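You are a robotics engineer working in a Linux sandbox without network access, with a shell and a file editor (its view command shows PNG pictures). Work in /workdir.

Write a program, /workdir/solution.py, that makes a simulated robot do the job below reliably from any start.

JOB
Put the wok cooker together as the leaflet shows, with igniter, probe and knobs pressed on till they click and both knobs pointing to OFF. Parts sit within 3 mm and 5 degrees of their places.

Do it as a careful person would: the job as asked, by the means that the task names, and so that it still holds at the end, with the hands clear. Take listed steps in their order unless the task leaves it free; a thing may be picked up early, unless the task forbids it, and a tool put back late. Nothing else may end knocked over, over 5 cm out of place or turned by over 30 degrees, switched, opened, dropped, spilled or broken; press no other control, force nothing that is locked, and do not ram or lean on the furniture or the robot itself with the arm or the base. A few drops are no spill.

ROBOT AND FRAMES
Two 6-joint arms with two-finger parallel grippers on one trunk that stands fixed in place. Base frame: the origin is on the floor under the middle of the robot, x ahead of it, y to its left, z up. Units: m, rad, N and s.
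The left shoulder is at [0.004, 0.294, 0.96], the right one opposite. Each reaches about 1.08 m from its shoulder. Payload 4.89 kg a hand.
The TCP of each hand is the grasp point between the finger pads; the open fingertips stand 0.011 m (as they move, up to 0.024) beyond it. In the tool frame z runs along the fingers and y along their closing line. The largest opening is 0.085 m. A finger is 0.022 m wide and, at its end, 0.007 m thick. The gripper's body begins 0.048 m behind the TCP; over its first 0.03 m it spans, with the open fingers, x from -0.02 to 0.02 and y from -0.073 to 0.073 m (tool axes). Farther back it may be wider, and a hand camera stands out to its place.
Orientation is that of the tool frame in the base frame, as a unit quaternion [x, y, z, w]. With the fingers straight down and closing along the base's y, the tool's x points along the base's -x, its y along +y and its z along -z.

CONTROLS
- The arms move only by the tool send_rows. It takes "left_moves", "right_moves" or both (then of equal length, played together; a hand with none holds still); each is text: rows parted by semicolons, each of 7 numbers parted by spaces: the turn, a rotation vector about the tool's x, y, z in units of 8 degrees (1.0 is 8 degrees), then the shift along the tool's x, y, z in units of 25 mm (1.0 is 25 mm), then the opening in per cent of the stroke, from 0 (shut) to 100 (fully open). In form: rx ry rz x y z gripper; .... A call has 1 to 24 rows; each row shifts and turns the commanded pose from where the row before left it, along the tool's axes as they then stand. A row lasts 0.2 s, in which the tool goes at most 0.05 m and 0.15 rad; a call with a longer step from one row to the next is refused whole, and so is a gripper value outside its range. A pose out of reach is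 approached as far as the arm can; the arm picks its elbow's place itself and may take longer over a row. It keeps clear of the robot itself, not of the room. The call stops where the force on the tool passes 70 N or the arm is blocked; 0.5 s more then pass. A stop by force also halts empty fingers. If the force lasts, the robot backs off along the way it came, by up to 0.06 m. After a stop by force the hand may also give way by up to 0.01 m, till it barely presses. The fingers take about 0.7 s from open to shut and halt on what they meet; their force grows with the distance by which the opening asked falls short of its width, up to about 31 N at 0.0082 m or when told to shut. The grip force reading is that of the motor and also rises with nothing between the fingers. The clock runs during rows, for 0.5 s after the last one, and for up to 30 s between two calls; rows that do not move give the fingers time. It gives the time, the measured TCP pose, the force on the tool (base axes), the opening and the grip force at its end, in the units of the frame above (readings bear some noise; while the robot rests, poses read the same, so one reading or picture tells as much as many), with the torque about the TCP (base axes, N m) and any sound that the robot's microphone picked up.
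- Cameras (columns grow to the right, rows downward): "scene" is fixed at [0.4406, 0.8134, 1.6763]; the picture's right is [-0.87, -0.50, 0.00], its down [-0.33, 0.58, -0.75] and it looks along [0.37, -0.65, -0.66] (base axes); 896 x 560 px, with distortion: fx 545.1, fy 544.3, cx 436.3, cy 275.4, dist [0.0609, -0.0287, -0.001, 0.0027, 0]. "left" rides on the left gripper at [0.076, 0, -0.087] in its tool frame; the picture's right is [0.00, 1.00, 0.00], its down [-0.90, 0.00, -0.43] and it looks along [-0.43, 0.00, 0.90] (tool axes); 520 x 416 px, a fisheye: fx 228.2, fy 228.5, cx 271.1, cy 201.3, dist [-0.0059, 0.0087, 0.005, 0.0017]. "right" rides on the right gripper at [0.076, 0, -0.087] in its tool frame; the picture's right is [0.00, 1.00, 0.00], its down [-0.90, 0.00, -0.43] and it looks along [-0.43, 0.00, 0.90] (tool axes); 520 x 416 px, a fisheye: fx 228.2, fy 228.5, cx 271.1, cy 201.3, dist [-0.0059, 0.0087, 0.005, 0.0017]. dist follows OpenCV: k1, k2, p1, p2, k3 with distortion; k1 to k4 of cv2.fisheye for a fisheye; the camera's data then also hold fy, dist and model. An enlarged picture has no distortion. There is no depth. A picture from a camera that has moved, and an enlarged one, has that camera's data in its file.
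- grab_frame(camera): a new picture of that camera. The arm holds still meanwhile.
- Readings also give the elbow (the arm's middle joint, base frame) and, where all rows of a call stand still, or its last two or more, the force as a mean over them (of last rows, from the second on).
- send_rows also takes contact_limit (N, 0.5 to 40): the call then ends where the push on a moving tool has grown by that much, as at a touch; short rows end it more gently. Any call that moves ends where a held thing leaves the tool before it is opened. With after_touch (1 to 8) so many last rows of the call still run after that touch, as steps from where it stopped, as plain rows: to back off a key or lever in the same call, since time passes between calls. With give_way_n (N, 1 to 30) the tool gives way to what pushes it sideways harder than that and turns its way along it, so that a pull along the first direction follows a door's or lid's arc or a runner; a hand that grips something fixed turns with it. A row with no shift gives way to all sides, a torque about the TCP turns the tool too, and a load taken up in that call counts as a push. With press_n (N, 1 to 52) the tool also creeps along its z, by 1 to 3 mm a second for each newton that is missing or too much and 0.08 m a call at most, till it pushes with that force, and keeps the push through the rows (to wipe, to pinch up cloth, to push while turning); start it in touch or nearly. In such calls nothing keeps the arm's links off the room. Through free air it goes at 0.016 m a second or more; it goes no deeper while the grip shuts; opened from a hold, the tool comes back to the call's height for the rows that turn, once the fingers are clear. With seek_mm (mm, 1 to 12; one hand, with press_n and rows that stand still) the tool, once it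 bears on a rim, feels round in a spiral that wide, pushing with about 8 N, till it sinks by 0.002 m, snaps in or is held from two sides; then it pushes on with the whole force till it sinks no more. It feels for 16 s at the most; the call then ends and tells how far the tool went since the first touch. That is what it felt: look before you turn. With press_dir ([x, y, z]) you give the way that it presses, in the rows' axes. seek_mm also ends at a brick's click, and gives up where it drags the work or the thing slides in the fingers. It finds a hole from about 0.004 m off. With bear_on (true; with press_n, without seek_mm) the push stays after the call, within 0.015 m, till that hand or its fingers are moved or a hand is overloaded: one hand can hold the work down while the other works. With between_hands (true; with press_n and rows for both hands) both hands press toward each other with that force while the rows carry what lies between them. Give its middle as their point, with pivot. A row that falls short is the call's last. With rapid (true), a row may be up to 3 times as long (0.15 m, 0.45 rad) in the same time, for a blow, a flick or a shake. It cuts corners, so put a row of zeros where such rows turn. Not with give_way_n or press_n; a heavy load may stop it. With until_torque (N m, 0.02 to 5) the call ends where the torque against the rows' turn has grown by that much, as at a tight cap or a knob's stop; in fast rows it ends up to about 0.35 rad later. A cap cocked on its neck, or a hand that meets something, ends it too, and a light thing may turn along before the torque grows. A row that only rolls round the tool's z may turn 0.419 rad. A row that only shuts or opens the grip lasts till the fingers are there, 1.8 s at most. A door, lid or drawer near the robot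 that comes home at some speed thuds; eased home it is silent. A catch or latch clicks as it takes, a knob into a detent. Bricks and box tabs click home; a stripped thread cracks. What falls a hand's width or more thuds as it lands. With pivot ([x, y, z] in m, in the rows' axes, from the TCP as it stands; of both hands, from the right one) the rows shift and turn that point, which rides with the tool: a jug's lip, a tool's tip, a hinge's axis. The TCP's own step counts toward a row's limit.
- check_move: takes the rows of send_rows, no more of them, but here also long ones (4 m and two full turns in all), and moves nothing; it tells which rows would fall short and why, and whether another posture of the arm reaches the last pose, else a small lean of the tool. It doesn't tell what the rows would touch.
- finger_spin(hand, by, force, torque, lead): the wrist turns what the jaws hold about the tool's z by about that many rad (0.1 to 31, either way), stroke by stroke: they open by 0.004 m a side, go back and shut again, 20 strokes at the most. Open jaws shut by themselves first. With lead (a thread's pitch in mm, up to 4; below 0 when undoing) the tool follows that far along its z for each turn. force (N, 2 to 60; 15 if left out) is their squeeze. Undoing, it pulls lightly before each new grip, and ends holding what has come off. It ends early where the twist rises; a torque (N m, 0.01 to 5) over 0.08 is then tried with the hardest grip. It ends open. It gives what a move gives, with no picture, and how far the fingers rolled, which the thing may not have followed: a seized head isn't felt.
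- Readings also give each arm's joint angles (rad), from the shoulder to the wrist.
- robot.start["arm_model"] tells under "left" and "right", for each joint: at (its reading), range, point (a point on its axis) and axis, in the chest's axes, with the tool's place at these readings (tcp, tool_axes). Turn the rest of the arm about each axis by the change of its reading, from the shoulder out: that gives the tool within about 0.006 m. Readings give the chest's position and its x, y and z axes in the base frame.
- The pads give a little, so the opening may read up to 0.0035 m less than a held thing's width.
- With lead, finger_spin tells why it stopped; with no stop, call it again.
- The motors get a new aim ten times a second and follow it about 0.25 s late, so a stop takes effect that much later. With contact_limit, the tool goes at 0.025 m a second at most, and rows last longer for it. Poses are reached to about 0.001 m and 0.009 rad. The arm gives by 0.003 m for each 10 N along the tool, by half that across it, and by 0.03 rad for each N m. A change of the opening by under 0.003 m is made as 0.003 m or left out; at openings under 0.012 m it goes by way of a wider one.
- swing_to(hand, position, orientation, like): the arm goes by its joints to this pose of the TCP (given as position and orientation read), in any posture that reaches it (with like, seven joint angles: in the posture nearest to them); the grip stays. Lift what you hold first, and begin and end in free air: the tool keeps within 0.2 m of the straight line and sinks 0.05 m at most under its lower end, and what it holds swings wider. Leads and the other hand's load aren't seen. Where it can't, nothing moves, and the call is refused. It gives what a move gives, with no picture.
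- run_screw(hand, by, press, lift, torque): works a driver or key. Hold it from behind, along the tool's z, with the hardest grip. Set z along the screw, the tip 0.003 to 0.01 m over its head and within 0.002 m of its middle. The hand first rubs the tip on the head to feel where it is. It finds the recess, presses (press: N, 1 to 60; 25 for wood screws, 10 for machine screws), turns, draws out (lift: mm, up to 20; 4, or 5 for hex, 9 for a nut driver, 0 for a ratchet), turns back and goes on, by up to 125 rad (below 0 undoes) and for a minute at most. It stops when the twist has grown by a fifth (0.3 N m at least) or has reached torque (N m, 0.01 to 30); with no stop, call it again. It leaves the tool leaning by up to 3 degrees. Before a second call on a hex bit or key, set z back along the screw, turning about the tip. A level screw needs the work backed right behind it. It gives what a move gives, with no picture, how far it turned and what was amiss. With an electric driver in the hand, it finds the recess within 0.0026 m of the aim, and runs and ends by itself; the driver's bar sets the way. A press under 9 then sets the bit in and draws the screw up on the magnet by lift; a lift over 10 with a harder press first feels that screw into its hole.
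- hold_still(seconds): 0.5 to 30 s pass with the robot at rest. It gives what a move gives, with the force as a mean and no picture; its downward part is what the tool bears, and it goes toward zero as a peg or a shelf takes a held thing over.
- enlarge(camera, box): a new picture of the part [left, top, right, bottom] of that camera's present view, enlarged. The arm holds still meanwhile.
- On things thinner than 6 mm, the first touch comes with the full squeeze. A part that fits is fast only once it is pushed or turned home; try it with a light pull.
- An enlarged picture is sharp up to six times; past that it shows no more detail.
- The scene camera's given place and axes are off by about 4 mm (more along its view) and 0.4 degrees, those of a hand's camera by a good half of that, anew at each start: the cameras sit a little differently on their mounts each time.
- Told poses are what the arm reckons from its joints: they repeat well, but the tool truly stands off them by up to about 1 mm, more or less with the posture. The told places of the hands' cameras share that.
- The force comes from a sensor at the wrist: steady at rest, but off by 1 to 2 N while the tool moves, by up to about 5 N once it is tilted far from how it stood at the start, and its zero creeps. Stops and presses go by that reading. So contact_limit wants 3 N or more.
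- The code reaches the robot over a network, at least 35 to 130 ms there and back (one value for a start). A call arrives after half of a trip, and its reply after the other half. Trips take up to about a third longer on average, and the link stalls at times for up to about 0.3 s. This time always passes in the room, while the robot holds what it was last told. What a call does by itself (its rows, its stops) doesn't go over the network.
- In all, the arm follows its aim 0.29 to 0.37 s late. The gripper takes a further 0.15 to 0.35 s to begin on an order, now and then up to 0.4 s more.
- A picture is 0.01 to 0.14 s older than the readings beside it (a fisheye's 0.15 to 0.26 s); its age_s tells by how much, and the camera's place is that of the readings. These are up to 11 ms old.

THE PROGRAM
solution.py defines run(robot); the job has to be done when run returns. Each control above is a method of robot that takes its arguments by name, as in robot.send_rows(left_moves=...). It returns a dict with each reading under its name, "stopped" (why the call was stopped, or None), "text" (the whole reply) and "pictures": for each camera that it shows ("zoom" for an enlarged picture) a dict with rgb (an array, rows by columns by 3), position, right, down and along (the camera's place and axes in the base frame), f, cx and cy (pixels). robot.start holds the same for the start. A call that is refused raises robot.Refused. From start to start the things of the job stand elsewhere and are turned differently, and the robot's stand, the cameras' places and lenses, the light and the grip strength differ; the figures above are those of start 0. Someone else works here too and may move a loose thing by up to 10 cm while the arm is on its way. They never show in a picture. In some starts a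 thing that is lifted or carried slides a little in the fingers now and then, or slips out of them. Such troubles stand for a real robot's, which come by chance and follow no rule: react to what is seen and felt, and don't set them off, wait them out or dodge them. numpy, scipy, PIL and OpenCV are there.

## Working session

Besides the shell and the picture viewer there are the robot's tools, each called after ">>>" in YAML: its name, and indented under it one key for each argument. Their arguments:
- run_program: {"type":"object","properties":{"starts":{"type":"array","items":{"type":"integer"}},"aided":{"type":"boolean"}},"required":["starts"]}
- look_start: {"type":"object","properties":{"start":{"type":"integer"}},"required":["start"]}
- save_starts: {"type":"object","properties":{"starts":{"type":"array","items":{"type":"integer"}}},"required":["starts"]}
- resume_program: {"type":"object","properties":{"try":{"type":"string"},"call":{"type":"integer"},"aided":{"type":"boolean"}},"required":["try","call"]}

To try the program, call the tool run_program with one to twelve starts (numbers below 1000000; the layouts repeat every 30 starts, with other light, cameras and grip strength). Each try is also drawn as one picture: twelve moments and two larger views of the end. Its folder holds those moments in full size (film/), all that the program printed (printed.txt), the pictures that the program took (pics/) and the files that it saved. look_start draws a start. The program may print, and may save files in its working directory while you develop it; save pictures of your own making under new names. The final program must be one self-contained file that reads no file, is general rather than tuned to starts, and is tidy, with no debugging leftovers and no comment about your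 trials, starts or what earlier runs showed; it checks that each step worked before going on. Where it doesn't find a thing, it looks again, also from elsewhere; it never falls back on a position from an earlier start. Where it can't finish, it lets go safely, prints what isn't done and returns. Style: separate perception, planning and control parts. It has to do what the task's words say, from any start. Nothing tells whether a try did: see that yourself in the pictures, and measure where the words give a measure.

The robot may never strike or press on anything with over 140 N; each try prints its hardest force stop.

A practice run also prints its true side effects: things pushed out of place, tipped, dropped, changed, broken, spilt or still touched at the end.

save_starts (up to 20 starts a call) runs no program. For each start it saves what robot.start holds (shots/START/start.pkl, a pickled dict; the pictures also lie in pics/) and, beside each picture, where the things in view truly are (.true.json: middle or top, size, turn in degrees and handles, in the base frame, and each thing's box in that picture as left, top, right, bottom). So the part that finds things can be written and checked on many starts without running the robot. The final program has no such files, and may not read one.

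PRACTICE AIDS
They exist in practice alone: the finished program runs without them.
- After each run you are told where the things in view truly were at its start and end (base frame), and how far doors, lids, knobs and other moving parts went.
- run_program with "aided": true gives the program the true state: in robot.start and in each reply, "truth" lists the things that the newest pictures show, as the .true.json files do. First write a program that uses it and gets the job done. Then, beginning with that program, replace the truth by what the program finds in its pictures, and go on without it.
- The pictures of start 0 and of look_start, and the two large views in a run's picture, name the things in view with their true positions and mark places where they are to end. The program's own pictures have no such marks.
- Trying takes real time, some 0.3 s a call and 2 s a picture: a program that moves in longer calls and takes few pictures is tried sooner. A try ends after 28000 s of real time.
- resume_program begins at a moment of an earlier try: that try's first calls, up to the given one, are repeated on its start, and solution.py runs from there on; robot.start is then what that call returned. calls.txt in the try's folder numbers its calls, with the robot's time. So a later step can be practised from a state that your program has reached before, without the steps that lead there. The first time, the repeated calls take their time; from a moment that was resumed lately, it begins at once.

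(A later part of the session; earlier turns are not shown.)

>>> run_program:
  starts: [6004,6036,6067,6100,6133,6161,6199,6232,6266,6297,6300,6338]

```text
start 6004: the program ran to its end; ended at 688 s after 350 calls; force stops 0; side effects: none; picture: runs/027_start6004/film.png
truly, at the start (base frame, m): wok cooker body middle [0.765, 0.035, 0.945], turned -90.0 degrees; drip bowl middle [0.608, 0.457, 0.92], turned -80.0 degrees; large grey crown middle [0.793, 0.341, 0.922], turned -172.0 degrees; small brass crown middle [0.756, 0.206, 0.923], turned 168.0 degrees; black flame ring middle [0.733, -0.199, 0.918], turned -84.0 degrees; black flame cap middle [0.654, -0.304, 0.92], turned -1.0 degrees; wok support finger middle [0.733, -0.395, 0.944], turned 43.0 degrees; wok support finger middle [0.762, -0.317, 0.944], turned 178.0 degrees; wok support finger middle [0.619, -0.433, 0.944], turned 129.0 degrees; wok support finger middle [0.557, -0.377, 0.944], turned 90.0 degrees; white igniter middle [0.64, 0.17, 0.907], turned -94.0 degrees; copper flame probe middle [0.613, 0.315, 0.919], turned -100.0 degrees; black gas knob middle [0.551, -0.151, 0.924], turned -98.0 degrees; black gas knob middle [0.578, -0.212, 0.924], turned -90.0 degrees; small drying board middle [0.655, -0.285, 0.906], turned -90.0 degrees
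truly, at the end (base frame, m): wok cooker body middle [0.765, 0.035, 0.945], turned -90.0 degrees; drip bowl middle [0.781, 0.035, 0.97], turned -110.0 degrees; large grey crown middle [0.78, 0.035, 0.984], turned 108.0 degrees; small brass crown middle [0.781, 0.035, 0.99], turned 180.0 degrees; black flame ring middle [0.78, 0.034, 0.994], turned -22.0 degrees; black flame cap middle [0.78, 0.034, 1.002], turned 43.0 degrees; wok support finger middle [0.714, -0.031, 0.994], turned -135.0 degrees; wok support finger middle [0.848, 0.101, 0.994], turned 45.0 degrees; wok support finger middle [0.847, -0.031, 0.994], turned -45.0 degrees; wok support finger middle [0.714, 0.102, 0.994], turned 135.0 degrees; white igniter middle [0.781, 0.063, 0.993], turned -50.0 degrees; copper flame probe middle [0.781, 0.006, 0.993], turned -162.0 degrees; black gas knob middle [0.629, 0.075, 0.974], turned -90.0 degrees; black gas knob middle [0.629, -0.005, 0.974], turned -91.0 degrees; large drying board middle [0.67, 0.362, 0.906], turned -90.0 degrees; small drying board middle [0.655, -0.285, 0.906], turned -90.0 degrees
truly, parts that move: top drawer unit drawer slides from 0 (shut) to 475 (open) mm: 0 at the start, 0 to 0 on the way, 0 at the end; right pan cupboard door turns from 0 (shut) to 94 (open) degrees: 0 at the start, 0 to 0 on the way, 0 at the end
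Trouble: the left arm stopped on its way: stopped in row 4 (left hand): the held thing left the tool; the commanded pose is now the measured one.
The cooker is assembled.

start 6036: the program ran to its end; ended at 759 s after 376 calls; force stops 0; side effects: none; picture: runs/027_start6036/film.png
truly, at the start (base frame, m): wok cooker body middle [0.815, 0.185, 0.945], turned -90.0 degrees; drip bowl middle [0.756, 0.599, 0.92], turned -88.0 degrees; large grey crown middle [0.804, 0.43, 0.922], turned 108.0 degrees; small brass crown middle [0.657, 0.44, 0.923], turned -54.0 degrees; black flame ring middle [0.708, -0.045, 0.918], turned -93.0 degrees; black flame cap middle [0.588, -0.061, 0.913], turned -62.0 degrees; wok support finger middle [0.86, -0.31, 0.91], turned -110.0 degrees; wok support finger middle [0.73, -0.255, 0.944], turned 79.0 degrees; wok support finger middle [0.678, -0.238, 0.944], turned -90.0 degrees; wok support finger middle [0.632, -0.209, 0.944], turned 80.0 degrees; white igniter middle [0.614, 0.345, 0.907], turned -177.0 degrees; copper flame probe middle [0.606, 0.367, 0.907], turned -35.0 degrees; black gas knob middle [0.794, -0.206, 0.924], turned -65.0 degrees; black gas knob middle [0.711, -0.158, 0.924], turned 165.0 degrees; small drying board middle [0.705, -0.135, 0.906], turned -90.0 degrees
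truly, at the end (base frame, m): wok cooker body middle [0.815, 0.185, 0.945], turned -90.0 degrees; drip bowl middle [0.831, 0.185, 0.97], turned -117.0 degrees; large grey crown middle [0.832, 0.184, 0.984], turned 52.0 degrees; small brass crown middle [0.831, 0.184, 0.99], turned -120.0 degrees; black flame ring middle [0.832, 0.185, 0.994], turned -103.0 degrees; black flame cap middle [0.831, 0.184, 1.002], turned 54.0 degrees; wok support finger middle [0.764, 0.252, 0.994], turned 134.0 degrees; wok support finger middle [0.764, 0.118, 0.994], turned -135.0 degrees; wok support finger middle [0.897, 0.118, 0.994], turned -45.0 degrees; wok support finger middle [0.898, 0.251, 0.994], turned 45.0 degrees; white igniter middle [0.831, 0.213, 0.993], turned 157.0 degrees; copper flame probe middle [0.831, 0.156, 0.993], turned 100.0 degrees; black gas knob middle [0.679, 0.145, 0.974], turned -90.0 degrees; black gas knob middle [0.679, 0.225, 0.974], turned -90.0 degrees
truly, parts that move: left pan cupboard door turns from 0 (shut) to 94 (open) degrees: 0 at the start, 0 to 0 on the way, 0 at the end; right pan cupboard door turns from 0 (shut) to 94 (open) degrees: 0 at the start, 0 to 0 on the way, 0 at the end; top drawer unit drawer slides from 0 (shut) to 475 (open) mm: 0 at the start, 0 to 0 on the way, 0 at the end
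Trouble: the flame probe did not shift.
The cooker is assembled.

start 6067: the program ran to its end; ended at 587 s after 291 calls; force stops 0; side effects: none; picture: runs/027_start6067/film.png
truly, at the start (base frame, m): wok cooker body middle [0.815, 0.185, 0.945], turned -90.0 degrees; drip bowl middle [0.837, 0.609, 0.92], turned -119.0 degrees; large grey crown middle [0.768, 0.407, 0.922], turned -90.0 degrees; small brass crown middle [0.67, 0.383, 0.923], turned 95.0 degrees; black flame ring middle [0.728, -0.03, 0.918], turned -90.0 degrees; black flame cap middle [0.761, -0.132, 0.92], turned -161.0 degrees; wok support finger middle [0.587, -0.093, 0.944], turned 54.0 degrees; wok support finger middle [0.677, -0.223, 0.944], turned 150.0 degrees; wok support finger middle [0.684, -0.36, 0.921], turned 109.0 degrees; wok support finger middle [0.611, -0.231, 0.944], turned -90.0 degrees; white igniter middle [0.652, 0.499, 0.919], turned 50.0 degrees; copper flame probe middle [0.626, 0.368, 0.919], turned 108.0 degrees; black gas knob middle [0.675, -0.151, 0.924], turned 172.0 degrees; black gas knob middle [0.626, 0.007, 0.924], turned -95.0 degrees; small drying board middle [0.692, -0.128, 0.906], turned -90.0 degrees
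truly, at the end (base frame, m): wok cooker body middle [0.815, 0.185, 0.945], turned -90.0 degrees; drip bowl middle [0.831, 0.184, 0.97], turned -146.0 degrees; large grey crown middle [0.83, 0.185, 0.984], turned -145.0 degrees; small brass crown middle [0.831, 0.185, 0.99], turned 34.0 degrees; black flame ring middle [0.83, 0.185, 0.994], turned -99.0 degrees; black flame cap middle [0.83, 0.185, 1.002], turned -174.0 degrees; wok support finger middle [0.897, 0.118, 0.994], turned -44.0 degrees; wok support finger middle [0.764, 0.119, 0.994], turned -135.0 degrees; wok support finger middle [0.764, 0.252, 0.994], turned 135.0 degrees; wok support finger middle [0.897, 0.251, 0.994], turned 45.0 degrees; white igniter middle [0.831, 0.214, 0.993], turned 67.0 degrees; copper flame probe middle [0.831, 0.157, 0.993], turned -146.0 degrees; black gas knob middle [0.679, 0.145, 0.974], turned -91.0 degrees; black gas knob middle [0.679, 0.225, 0.974], turned -90.0 degrees; large drying board middle [0.72, 0.512, 0.906], turned -90.0 degrees
truly, parts that move: left pan cupboard door turns from 0 (shut) to 94 (open) degrees: 0 at the start, 0 to 0 on the way, 0 at the end; top drawer unit drawer slides from 0 (shut) to 475 (open) mm: 0 at the start, 0 to 0 on the way, 0 at the end; right pan cupboard door turns from 0 (shut) to 94 (open) degrees: 0 at the start, 0 to 0 on the way, 0 at the end
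The cooker is assembled.

start 6100: the program ran to its end; ended at 570 s after 278 calls; force stops 0; side effects: none; picture: runs/027_start6100/film.png
truly, at the start (base frame, m): wok cooker body middle [0.865, 0.085, 0.945], turned -90.0 degrees; drip bowl middle [0.878, 0.537, 0.92], turned 42.0 degrees; large grey crown middle [0.827, 0.318, 0.922], turned 141.0 degrees; small brass crown middle [0.657, 0.295, 0.923], turned -153.0 degrees; black flame ring middle [0.843, -0.148, 0.918], turned 81.0 degrees; black flame cap middle [0.683, -0.232, 0.92], turned -90.0 degrees; wok support finger middle [0.691, -0.437, 0.909], turned -22.0 degrees; wok support finger middle [0.887, -0.449, 0.922], turned 118.0 degrees; wok support finger middle [0.695, -0.079, 0.944], turned 13.0 degrees; wok support finger middle [0.661, -0.312, 0.944], turned -104.0 degrees; white igniter middle [0.654, 0.376, 0.919], turned 33.0 degrees; copper flame probe middle [0.707, 0.371, 0.919], turned -160.0 degrees; black gas knob middle [0.856, -0.285, 0.924], turned 80.0 degrees; black gas knob middle [0.678, -0.162, 0.924], turned -90.0 degrees; small drying board middle [0.755, -0.235, 0.906], turned -90.0 degrees
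truly, at the end (base frame, m): wok cooker body middle [0.865, 0.085, 0.945], turned -90.0 degrees; drip bowl middle [0.881, 0.085, 0.97], turned 42.0 degrees; large grey crown middle [0.881, 0.085, 0.984], turned -171.0 degrees; small brass crown middle [0.882, 0.085, 0.99], turned 144.0 degrees; black flame ring middle [0.881, 0.084, 0.994], turned 71.0 degrees; black flame cap middle [0.882, 0.085, 1.002], turned -93.0 degrees; wok support finger middle [0.814, 0.152, 0.994], turned 135.0 degrees; wok support finger middle [0.814, 0.019, 0.994], turned -135.0 degrees; wok support finger middle [0.948, 0.151, 0.994], turned 45.0 degrees; wok support finger middle [0.947, 0.018, 0.994], turned -45.0 degrees; white igniter middle [0.881, 0.113, 0.993], turned 78.0 degrees; copper flame probe middle [0.881, 0.057, 0.993], turned -162.0 degrees; black gas knob middle [0.729, 0.125, 0.974], turned -90.0 degrees; black gas knob middle [0.729, 0.045, 0.974], turned -91.0 degrees
truly, parts that move: left pan cupboard door turns from 0 (shut) to 94 (open) degrees: 0 at the start, 0 to 0 on the way, 0 at the end; top drawer unit drawer slides from 0 (shut) to 475 (open) mm: 0 at the start, 0 to 0 on the way, 0 at the end; right pan cupboard door turns from 0 (shut) to 94 (open) degrees: 0 at the start, 0 to 0 on the way, 0 at the end
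The cooker is assembled.

start 6133: the program ran to its end; ended at 699 s after 344 calls; force stops 0; side effects: none; picture: runs/027_start6133/film.png
truly, at the start (base frame, m): wok cooker body middle [0.715, 0.085, 0.945], turned -90.0 degrees; drip bowl middle [0.679, 0.495, 0.92], turned -89.0 degrees; large grey crown middle [0.729, 0.308, 0.922], turned 128.0 degrees; small brass crown middle [0.529, 0.471, 0.919], turned 51.0 degrees; black flame ring middle [0.641, -0.137, 0.918], turned -90.0 degrees; black flame cap middle [0.527, -0.223, 0.92], turned 115.0 degrees; wok support finger middle [0.689, -0.383, 0.944], turned -91.0 degrees; wok support finger middle [0.609, -0.465, 0.909], turned 18.0 degrees; wok support finger middle [0.616, -0.249, 0.944], turned 168.0 degrees; wok support finger middle [0.776, -0.275, 0.912], turned 102.0 degrees; white igniter middle [0.578, 0.243, 0.919], turned 143.0 degrees; copper flame probe middle [0.608, 0.249, 0.919], turned 95.0 degrees; black gas knob middle [0.513, -0.297, 0.924], turned 111.0 degrees; black gas knob middle [0.616, -0.339, 0.924], turned 110.0 degrees; small drying board middle [0.605, -0.235, 0.906], turned -90.0 degrees
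truly, at the end (base frame, m): wok cooker body middle [0.715, 0.085, 0.945], turned -90.0 degrees; drip bowl middle [0.731, 0.085, 0.97], turned -127.0 degrees; large grey crown middle [0.731, 0.085, 0.984], turned 105.0 degrees; small brass crown middle [0.731, 0.084, 0.99], turned -14.0 degrees; black flame ring middle [0.731, 0.084, 0.994], turned -97.0 degrees; black flame cap middle [0.731, 0.084, 1.002], turned 104.0 degrees; wok support finger middle [0.798, 0.019, 0.994], turned -45.0 degrees; wok support finger middle [0.665, 0.152, 0.994], turned 135.0 degrees; wok support finger middle [0.797, 0.15, 0.994], turned 45.0 degrees; wok support finger middle [0.664, 0.019, 0.994], turned -135.0 degrees; white igniter middle [0.731, 0.113, 0.993], turned 132.0 degrees; copper flame probe middle [0.731, 0.056, 0.993], turned -88.0 degrees; black gas knob middle [0.579, 0.125, 0.974], turned -90.0 degrees; black gas knob middle [0.579, 0.045, 0.974], turned -90.0 degrees; large drying board middle [0.659, 0.411, 0.906], turned -89.0 degrees; small drying board middle [0.605, -0.235, 0.906], turned -90.0 degrees
truly, parts that move: right pan cupboard door turns from 0 (shut) to 94 (open) degrees: 0 at the start, 0 to 0 on the way, 0 at the end; left pan cupboard door turns from 0 (shut) to 94 (open) degrees: 0 at the start, 0 to 0 on the way, 0 at the end; top drawer unit drawer slides from 0 (shut) to 475 (open) mm: 0 at the start, 0 to 0 on the way, 0 at the end
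The cooker is assembled.

start 6161: the program ran to its end; ended at 736 s after 373 calls; force stops 0; side effects: none; picture: runs/027_start6161/film.png
truly, at the start (base frame, m): wok cooker body middle [0.778, 0.183, 0.945], turned 93.0 degrees; drip bowl middle [0.742, 0.595, 0.92], turned -90.0 degrees; large grey crown middle [0.768, 0.407, 0.922], turned -90.0 degrees; small brass crown middle [0.591, 0.601, 0.919], turned -29.0 degrees; black flame ring middle [0.741, -0.037, 0.918], turned -90.0 degrees; black flame cap middle [0.644, -0.153, 0.92], turned -64.0 degrees; wok support finger middle [0.783, -0.364, 0.909], turned 167.0 degrees; wok support finger middle [0.732, -0.238, 0.944], turned -90.0 degrees; wok support finger middle [0.679, -0.271, 0.944], turned -70.0 degrees; wok support finger middle [0.612, -0.274, 0.944], turned -70.0 degrees; white igniter middle [0.658, 0.404, 0.919], turned 13.0 degrees; copper flame probe middle [0.833, 0.485, 0.919], turned 104.0 degrees; black gas knob middle [0.589, -0.047, 0.919], turned -109.0 degrees; black gas knob middle [0.734, -0.156, 0.924], turned -29.0 degrees; small drying board middle [0.705, -0.135, 0.906], turned -90.0 degrees; large drying board middle [0.72, 0.512, 0.906], turned -90.0 degrees
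truly, at the end (base frame, m): wok cooker body middle [0.778, 0.183, 0.945], turned 93.0 degrees; drip bowl middle [0.761, 0.182, 0.97], turned -114.0 degrees; large grey crown middle [0.762, 0.183, 0.984], turned -147.0 degrees; small brass crown middle [0.762, 0.182, 0.99], turned -81.0 degrees; black flame ring middle [0.762, 0.182, 0.994], turned -6.0 degrees; black flame cap middle [0.762, 0.182, 1.002], turned 9.0 degrees; wok support finger middle [0.693, 0.246, 0.994], turned 138.0 degrees; wok support finger middle [0.699, 0.113, 0.994], turned -133.0 degrees; wok support finger middle [0.826, 0.252, 0.994], turned 48.0 degrees; wok support finger middle [0.833, 0.119, 0.994], turned -42.0 degrees; white igniter middle [0.763, 0.154, 0.993], turned -119.0 degrees; copper flame probe middle [0.761, 0.211, 0.993], turned -177.0 degrees; black gas knob middle [0.916, 0.15, 0.974], turned 93.0 degrees; black gas knob middle [0.912, 0.23, 0.974], turned 92.0 degrees; large drying board middle [0.72, 0.512, 0.906], turned -90.0 degrees
truly, parts that move: left pan cupboard door turns from 0 (shut) to 94 (open) degrees: 0 at the start, 0 to 0 on the way, 0 at the end; top drawer unit drawer slides from 0 (shut) to 475 (open) mm: 0 at the start, 0 to 0 on the way, 0 at the end; right pan cupboard door turns from 0 (shut) to 94 (open) degrees: 0 at the start, 0 to 0 on the way, 0 at the end
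Trouble: the flame probe did not click.
Trouble: the drip bowl is not as it was seen.
The cooker is assembled.

start 6199: the program ran to its end; ended at 762 s after 395 calls; force stops 0; side effects: none; picture: runs/027_start6199/film.png
truly, at the start (base frame, m): wok cooker body middle [0.915, 0.085, 0.945], turned -90.0 degrees; drip bowl middle [0.924, 0.522, 0.92], turned 180.0 degrees; large grey crown middle [0.883, 0.319, 0.922], turned -171.0 degrees; small brass crown middle [0.705, 0.296, 0.923], turned 97.0 degrees; black flame ring middle [0.883, -0.142, 0.918], turned -179.0 degrees; black flame cap middle [0.721, -0.239, 0.92], turned -91.0 degrees; wok support finger middle [0.895, -0.417, 0.944], turned 104.0 degrees; wok support finger middle [0.818, -0.346, 0.944], turned -91.0 degrees; wok support finger middle [0.707, -0.181, 0.944], turned 170.0 degrees; wok support finger middle [0.707, -0.315, 0.944], turned -122.0 degrees; white igniter middle [0.783, 0.244, 0.919], turned 138.0 degrees; copper flame probe middle [0.734, 0.498, 0.919], turned 151.0 degrees; black gas knob middle [0.795, -0.245, 0.924], turned -156.0 degrees; black gas knob middle [0.702, -0.401, 0.924], turned -92.0 degrees; small drying board middle [0.793, -0.243, 0.906], turned -91.0 degrees
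truly, at the end (base frame, m): wok cooker body middle [0.915, 0.085, 0.945], turned -90.0 degrees; drip bowl middle [0.93, 0.085, 0.97], turned 174.0 degrees; large grey crown middle [0.931, 0.084, 0.984], turned 136.0 degrees; small brass crown middle [0.931, 0.085, 0.99], turned 44.0 degrees; black flame ring middle [0.93, 0.084, 0.994], turned -149.0 degrees; black flame cap middle [0.931, 0.085, 1.002], turned -37.0 degrees; wok support finger middle [0.864, 0.152, 0.994], turned 135.0 degrees; wok support finger middle [0.997, 0.019, 0.994], turned -45.0 degrees; wok support finger middle [0.864, 0.019, 0.994], turned -135.0 degrees; wok support finger middle [0.998, 0.151, 0.994], turned 45.0 degrees; white igniter middle [0.931, 0.114, 0.993], turned 139.0 degrees; copper flame probe middle [0.931, 0.057, 0.993], turned -163.0 degrees; black gas knob middle [0.779, 0.125, 0.974], turned -90.0 degrees; black gas knob middle [0.779, 0.045, 0.974], turned -91.0 degrees
truly, parts that move: left pan cupboard door turns from 0 (shut) to 94 (open) degrees: 0 at the start, 0 to 0 on the way, 0 at the end; top drawer unit drawer slides from 0 (shut) to 475 (open) mm: 0 at the start, 0 to 0 on the way, 0 at the end
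Trouble: the left arm stopped on its way: stopped in row 4 (left hand): the held thing left the tool; the commanded pose is now the measured one.
The cooker is assembled.

start 6232: the program ran to its end; ended at 551 s after 260 calls; force stops 0; side effects: none; picture: runs/027_start6232/film.png
truly, at the start (base frame, m): wok cooker body middle [0.759, 0.183, 0.945], turned -93.0 degrees; drip bowl middle [0.625, 0.614, 0.92], turned -8.0 degrees; large grey crown middle [0.776, 0.401, 0.922], turned -166.0 degrees; small brass crown middle [0.61, 0.46, 0.923], turned 65.0 degrees; black flame ring middle [0.684, -0.039, 0.918], turned -91.0 degrees; black flame cap middle [0.572, -0.106, 0.92], turned -20.0 degrees; wok support finger middle [0.733, -0.193, 0.944], turned 104.0 degrees; wok support finger middle [0.659, -0.237, 0.944], turned 83.0 degrees; wok support finger middle [0.619, -0.24, 0.944], turned -91.0 degrees; wok support finger middle [0.563, -0.19, 0.944], turned 64.0 degrees; white igniter middle [0.615, 0.357, 0.919], turned -70.0 degrees; copper flame probe middle [0.533, 0.318, 0.907], turned 158.0 degrees; black gas knob middle [0.549, -0.039, 0.924], turned 119.0 degrees; black gas knob middle [0.675, -0.15, 0.924], turned -168.0 degrees; small drying board middle [0.647, -0.137, 0.906], turned -91.0 degrees
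truly, at the end (base frame, m): wok cooker body middle [0.759, 0.183, 0.945], turned -93.0 degrees; drip bowl middle [0.774, 0.181, 0.97], turned -43.0 degrees; large grey crown middle [0.774, 0.183, 0.984], turned -140.0 degrees; small brass crown middle [0.774, 0.182, 0.99], turned -5.0 degrees; black flame ring middle [0.773, 0.183, 0.994], turned -100.0 degrees; black flame cap middle [0.774, 0.182, 1.002], turned -28.0 degrees; wok support finger middle [0.712, 0.252, 0.994], turned 132.0 degrees; wok support finger middle [0.704, 0.119, 0.994], turned -138.0 degrees; wok support finger middle [0.837, 0.112, 0.994], turned -48.0 degrees; wok support finger middle [0.844, 0.246, 0.994], turned 42.0 degrees; white igniter middle [0.776, 0.211, 0.993], turned 68.0 degrees; copper flame probe middle [0.773, 0.154, 0.993], turned 53.0 degrees; black gas knob middle [0.621, 0.15, 0.974], turned -93.0 degrees; black gas knob middle [0.625, 0.23, 0.974], turned -93.0 degrees; large drying board middle [0.67, 0.512, 0.906], turned -90.0 degrees
truly, parts that move: left pan cupboard door turns from 0 (shut) to 94 (open) degrees: 0 at the start, 0 to 0 on the way, 0 at the end; top drawer unit drawer slides from 0 (shut) to 475 (open) mm: 0 at the start, 0 to 0 on the way, 0 at the end; right pan cupboard door turns from 0 (shut) to 94 (open) degrees: 0 at the start, 0 to 0 on the way, 0 at the end
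The cooker is assembled.

start 6266: the program ran to its end; ended at 572 s after 301 calls; force stops 0; side effects: none; picture: runs/027_start6266/film.png
truly, at the start (base frame, m): wok cooker body middle [0.715, 0.085, 0.945], turned -90.0 degrees; drip bowl middle [0.647, 0.495, 0.92], turned -87.0 degrees; large grey crown middle [0.722, 0.314, 0.922], turned -124.0 degrees; small brass crown middle [0.504, 0.341, 0.919], turned 84.0 degrees; black flame ring middle [0.661, -0.155, 0.918], turned 8.0 degrees; black flame cap middle [0.502, -0.241, 0.92], turned -79.0 degrees; wok support finger middle [0.687, -0.281, 0.944], turned -123.0 degrees; wok support finger middle [0.632, -0.338, 0.944], turned -90.0 degrees; wok support finger middle [0.578, -0.338, 0.944], turned -90.0 degrees; wok support finger middle [0.684, -0.385, 0.944], turned 108.0 degrees; white igniter middle [0.591, 0.378, 0.919], turned 19.0 degrees; copper flame probe middle [0.561, 0.319, 0.919], turned -147.0 degrees; black gas knob middle [0.528, -0.092, 0.924], turned -90.0 degrees; black gas knob middle [0.515, -0.365, 0.924], turned 135.0 degrees; small drying board middle [0.605, -0.235, 0.906], turned -90.0 degrees
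truly, at the end (base frame, m): wok cooker body middle [0.715, 0.085, 0.945], turned -90.0 degrees; drip bowl middle [0.732, 0.085, 0.97], turned -119.0 degrees; large grey crown middle [0.731, 0.085, 0.984], turned -164.0 degrees; small brass crown middle [0.731, 0.084, 0.99], turned 30.0 degrees; black flame ring middle [0.732, 0.085, 0.994], turned 9.0 degrees; black flame cap middle [0.732, 0.084, 1.002], turned -38.0 degrees; wok support finger middle [0.797, 0.151, 0.994], turned 45.0 degrees; wok support finger middle [0.665, 0.151, 0.994], turned 135.0 degrees; wok support finger middle [0.664, 0.018, 0.994], turned -135.0 degrees; wok support finger middle [0.797, 0.018, 0.994], turned -45.0 degrees; white igniter middle [0.731, 0.113, 0.993], turned 36.0 degrees; copper flame probe middle [0.731, 0.056, 0.993], turned 180.0 degrees; black gas knob middle [0.579, 0.045, 0.974], turned -90.0 degrees; black gas knob middle [0.579, 0.125, 0.974], turned -91.0 degrees; large drying board middle [0.629, 0.411, 0.906], turned -87.0 degrees; small drying board middle [0.605, -0.235, 0.906], turned -90.0 degrees
truly, parts that move: left pan cupboard door turns from 0 (shut) to 94 (open) degrees: 0 at the start, 0 to 0 on the way, 0 at the end; top drawer unit drawer slides from 0 (shut) to 475 (open) mm: 0 at the start, 0 to 0 on the way, 0 at the end
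Trouble: the right arm stopped on its way: stopped in row 6 (right hand): the held thing left the tool; the commanded pose is now the measured one.
The cooker is assembled.

start 6297: the program ran to its end; ended at 581 s after 316 calls; force stops 0; side effects: none; picture: runs/027_start6297/film.png
truly, at the start (base frame, m): wok cooker body middle [0.692, 0.088, 0.945], turned 91.0 degrees; drip bowl middle [0.754, 0.495, 0.92], turned -15.0 degrees; large grey crown middle [0.739, 0.319, 0.922], turned -4.0 degrees; small brass crown middle [0.601, 0.359, 0.923], turned -21.0 degrees; black flame ring middle [0.691, -0.137, 0.918], turned -90.0 degrees; black flame cap middle [0.567, -0.254, 0.92], turned 28.0 degrees; wok support finger middle [0.81, -0.275, 0.91], turned 87.0 degrees; wok support finger middle [0.694, -0.36, 0.944], turned 83.0 degrees; wok support finger middle [0.63, -0.341, 0.944], turned 119.0 degrees; wok support finger middle [0.574, -0.338, 0.944], turned -90.0 degrees; white igniter middle [0.581, 0.536, 0.919], turned 24.0 degrees; copper flame probe middle [0.606, 0.474, 0.919], turned 138.0 degrees; black gas knob middle [0.578, -0.092, 0.924], turned -90.0 degrees; black gas knob middle [0.54, -0.183, 0.92], turned 15.0 degrees; small drying board middle [0.655, -0.235, 0.906], turned -90.0 degrees
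truly, at the end (base frame, m): wok cooker body middle [0.692, 0.088, 0.945], turned 91.0 degrees; drip bowl middle [0.676, 0.087, 0.97], turned -49.0 degrees; large grey crown middle [0.676, 0.088, 0.984], turned -51.0 degrees; small brass crown middle [0.676, 0.088, 0.99], turned -80.0 degrees; black flame ring middle [0.676, 0.087, 0.994], turned -88.0 degrees; black flame cap middle [0.676, 0.089, 1.002], turned 35.0 degrees; wok support finger middle [0.609, 0.154, 0.994], turned 135.0 degrees; wok support finger middle [0.742, 0.154, 0.994], turned 46.0 degrees; wok support finger middle [0.743, 0.021, 0.994], turned -44.0 degrees; wok support finger middle [0.61, 0.021, 0.994], turned -134.0 degrees; white igniter middle [0.676, 0.059, 0.993], turned -127.0 degrees; copper flame probe middle [0.676, 0.116, 0.993], turned 163.0 degrees; black gas knob middle [0.828, 0.049, 0.974], turned 90.0 degrees; black gas knob middle [0.828, 0.129, 0.974], turned 90.0 degrees; large drying board middle [0.659, 0.413, 0.906], turned -91.0 degrees
truly, parts that move: top drawer unit drawer slides from 0 (shut) to 475 (open) mm: 0 at the start, 0 to 0 on the way, 0 at the end; right pan cupboard door turns from 0 (shut) to 94 (open) degrees: 0 at the start, 0 to 0 on the way, 0 at the end
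Trouble: the grip on the grey crown failed.
The cooker is assembled.

start 6300: the program ran to its end; ended at 602 s after 311 calls; force stops 0; side effects: none; picture: runs/027_start6300/film.png
truly, at the start (base frame, m): wok cooker body middle [0.845, 0.038, 0.945], turned -91.0 degrees; drip bowl middle [0.792, 0.445, 0.92], turned -90.0 degrees; large grey crown middle [0.863, 0.25, 0.922], turned 179.0 degrees; small brass crown middle [0.679, 0.241, 0.923], turned -128.0 degrees; black flame ring middle [0.791, -0.187, 0.918], turned -90.0 degrees; black flame cap middle [0.839, -0.307, 0.92], turned -94.0 degrees; wok support finger middle [0.862, -0.402, 0.944], turned 151.0 degrees; wok support finger middle [0.782, -0.388, 0.944], turned -90.0 degrees; wok support finger middle [0.685, -0.365, 0.944], turned -173.0 degrees; wok support finger middle [0.659, -0.273, 0.944], turned -112.0 degrees; white igniter middle [0.808, 0.333, 0.919], turned 148.0 degrees; copper flame probe middle [0.671, 0.404, 0.919], turned 6.0 degrees; black gas knob middle [0.678, -0.142, 0.924], turned -90.0 degrees; black gas knob middle [0.729, -0.293, 0.924], turned 158.0 degrees; small drying board middle [0.755, -0.285, 0.906], turned -90.0 degrees
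truly, at the end (base frame, m): wok cooker body middle [0.845, 0.038, 0.945], turned -91.0 degrees; drip bowl middle [0.862, 0.038, 0.97], turned -84.0 degrees; large grey crown middle [0.861, 0.038, 0.984], turned -133.0 degrees; small brass crown middle [0.861, 0.038, 0.99], turned -172.0 degrees; black flame ring middle [0.861, 0.037, 0.994], turned -48.0 degrees; black flame cap middle [0.861, 0.037, 1.002], turned -65.0 degrees; wok support finger middle [0.796, 0.105, 0.994], turned 134.0 degrees; wok support finger middle [0.793, -0.027, 0.994], turned -136.0 degrees; wok support finger middle [0.926, -0.03, 0.994], turned -47.0 degrees; wok support finger middle [0.929, 0.102, 0.994], turned 44.0 degrees; white igniter middle [0.861, 0.066, 0.993], turned 135.0 degrees; copper flame probe middle [0.86, 0.009, 0.993], turned -140.0 degrees; black gas knob middle [0.708, 0.001, 0.974], turned -91.0 degrees; black gas knob middle [0.71, 0.081, 0.974], turned -92.0 degrees
truly, parts that move: left pan cupboard door turns from 0 (shut) to 94 (open) degrees: 0 at the start, 0 to 0 on the way, 0 at the end; top drawer unit drawer slides from 0 (shut) to 475 (open) mm: 0 at the start, 0 to 0 on the way, 0 at the end; right pan cupboard door turns from 0 (shut) to 94 (open) degrees: 0 at the start, 0 to 0 on the way, 0 at the end
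The cooker is assembled.

start 6338: the program ran to its end; ended at 682 s after 351 calls; force stops 0; side effects: none; picture: runs/027_start6338/film.png
truly, at the start (base frame, m): wok cooker body middle [0.897, 0.234, 0.945], turned -91.0 degrees; drip bowl middle [0.926, 0.629, 0.92], turned 98.0 degrees; large grey crown middle [0.894, 0.455, 0.922], turned -93.0 degrees; small brass crown middle [0.741, 0.443, 0.923], turned -124.0 degrees; black flame ring middle [0.842, 0.008, 0.918], turned -90.0 degrees; black flame cap middle [0.734, -0.087, 0.92], turned -90.0 degrees; wok support finger middle [0.858, -0.193, 0.944], turned -6.0 degrees; wok support finger middle [0.835, -0.114, 0.944], turned -105.0 degrees; wok support finger middle [0.779, -0.193, 0.944], turned -90.0 degrees; wok support finger middle [0.725, -0.193, 0.944], turned -90.0 degrees; white igniter middle [0.775, 0.545, 0.919], turned -69.0 degrees; copper flame probe middle [0.764, 0.577, 0.919], turned 143.0 degrees; black gas knob middle [0.729, 0.053, 0.924], turned -90.0 degrees; black gas knob middle [0.729, -0.017, 0.924], turned -90.0 degrees
truly, at the end (base frame, m): wok cooker body middle [0.897, 0.234, 0.945], turned -91.0 degrees; drip bowl middle [0.912, 0.234, 0.97], turned 71.0 degrees; large grey crown middle [0.913, 0.234, 0.984], turned -75.0 degrees; small brass crown middle [0.912, 0.233, 0.99], turned 173.0 degrees; black flame ring middle [0.913, 0.234, 0.994], turned -73.0 degrees; black flame cap middle [0.913, 0.233, 1.002], turned -105.0 degrees; wok support finger middle [0.846, 0.169, 0.994], turned -136.0 degrees; wok support finger middle [0.847, 0.3, 0.994], turned 134.0 degrees; wok support finger middle [0.978, 0.167, 0.994], turned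 -45.0 degrees; wok support finger middle [0.98, 0.3, 0.994], turned 44.0 degrees; white igniter middle [0.913, 0.262, 0.993], turned 170.0 degrees; copper flame probe middle [0.913, 0.205, 0.993], turned -164.0 degrees; black gas knob middle [0.761, 0.275, 0.974], turned -91.0 degrees; black gas knob middle [0.761, 0.195, 0.974], turned -91.0 degrees
truly, parts that move: top drawer unit drawer slides from 0 (shut) to 475 (open) mm: 0 at the start, 0 to 0 on the way, 0 at the end; right pan cupboard door turns from 0 (shut) to 94 (open) degrees: 0 at the start, 0 to 0 on the way, 0 at the end
Trouble: the left arm stopped on its way: stopped in row 5 (left hand): the held thing left the tool; the commanded pose is now the measured one.
Trouble: the right arm stopped on its way: stopped in row 4 (right hand): the held thing left the tool; the commanded pose is now the measured one.
The cooker is assembled.
```

```bash
cd /workdir && ls runs/027_start6161 && head -c 1500 runs/027_start6161/calls.txt && for r in runs/027_*; do echo $r $(grep -ciE "snap|click" $r/calls.txt) $(grep -ciE "thud" $r/calls.txt); done
```

```text
calls.txt
film
film.png
pics
printed.txt
solution.py
1 2.4 s send_rows
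2 2.5 s enlarge
3 2.8 s enlarge
4 6.2 s send_rows
5 8.6 s send_rows
6 8.7 s enlarge
7 12.4 s send_rows
8 17.0 s send_rows
9 17.1 s enlarge
10 17.4 s enlarge
11 20.6 s send_rows
12 20.7 s enlarge
13 23.3 s send_rows
14 23.4 s enlarge
15 27.6 s send_rows
16 27.7 s enlarge
17 44.8 s send_rows
18 47.7 s send_rows
19 47.8 s enlarge
20 50.4 s send_rows
21 50.5 s enlarge
22 53.1 s send_rows
23 53.3 s enlarge
24 55.9 s send_rows
25 56.0 s enlarge
26 63.5 s send_rows
27 63.6 s enlarge
28 65.8 s send_rows
29 65.9 s enlarge
30 68.1 s send_rows
31 68.2 s enlarge
32 71.6 s send_rows
33 71.7 s enlarge
34 74.5 s send_rows
35 74.6 s enlarge
36 77.4 s send_rows
37 77.5 s enlarge
38 83.2 s send_rows
39 83.3 s enlarge
40 85.3 s send_rows
41 88.3 s send_rows
42 89.9 s send_rows
43 91.4 s send_rows
44 97.3 s send_rows
45 98.3 s send_rows
46 98.4 s enlarge
47 100.9 s send_rows
48 103.3 s send_rows
49 104.4 s send_rows
50 105.4 s send_rows
51 112.1 s send_rows
52 113.2 s send_rows
53 114.2 s send_rows
54 115.2 s send_rows
55 116.1 s send_rows
56 117.1 s send_rows
57 118.0 s send_rows
58 119.0 s send_rows
59 119.9 s send_rows
60 120.9 s send_rows
61 121.8 s send_rows
62 122.8 s send_rows
63 123.8 s send_rows
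64 124.7 s send_rows
65 125.7 s send_rows
66 127.7 s send_rows
67 129.2 s send_rows
68 132.4 s send_rows
69 132.5 s enlarge
70 134.7 s send_rows
71 134.8 s enlarge
72 137.2 s send_rows
73 137.4 s enlarge
74 139.9 s send_rows
75 140.1 s enlarge
76 144.8 s send_rows
77 144.9 s enruns/027_start6004 0 0
runs/027_start6036 0 0
runs/027_start6067 0 0
runs/027_start6100 0 0
runs/027_start6133 0 0
runs/027_start6161 0 0
runs/027_start6199 0 0
runs/027_start6232 0 0
runs/027_start6266 0 0
runs/027_start6297 0 0
runs/027_start6300 0 0
runs/027_start6338 0 0
```

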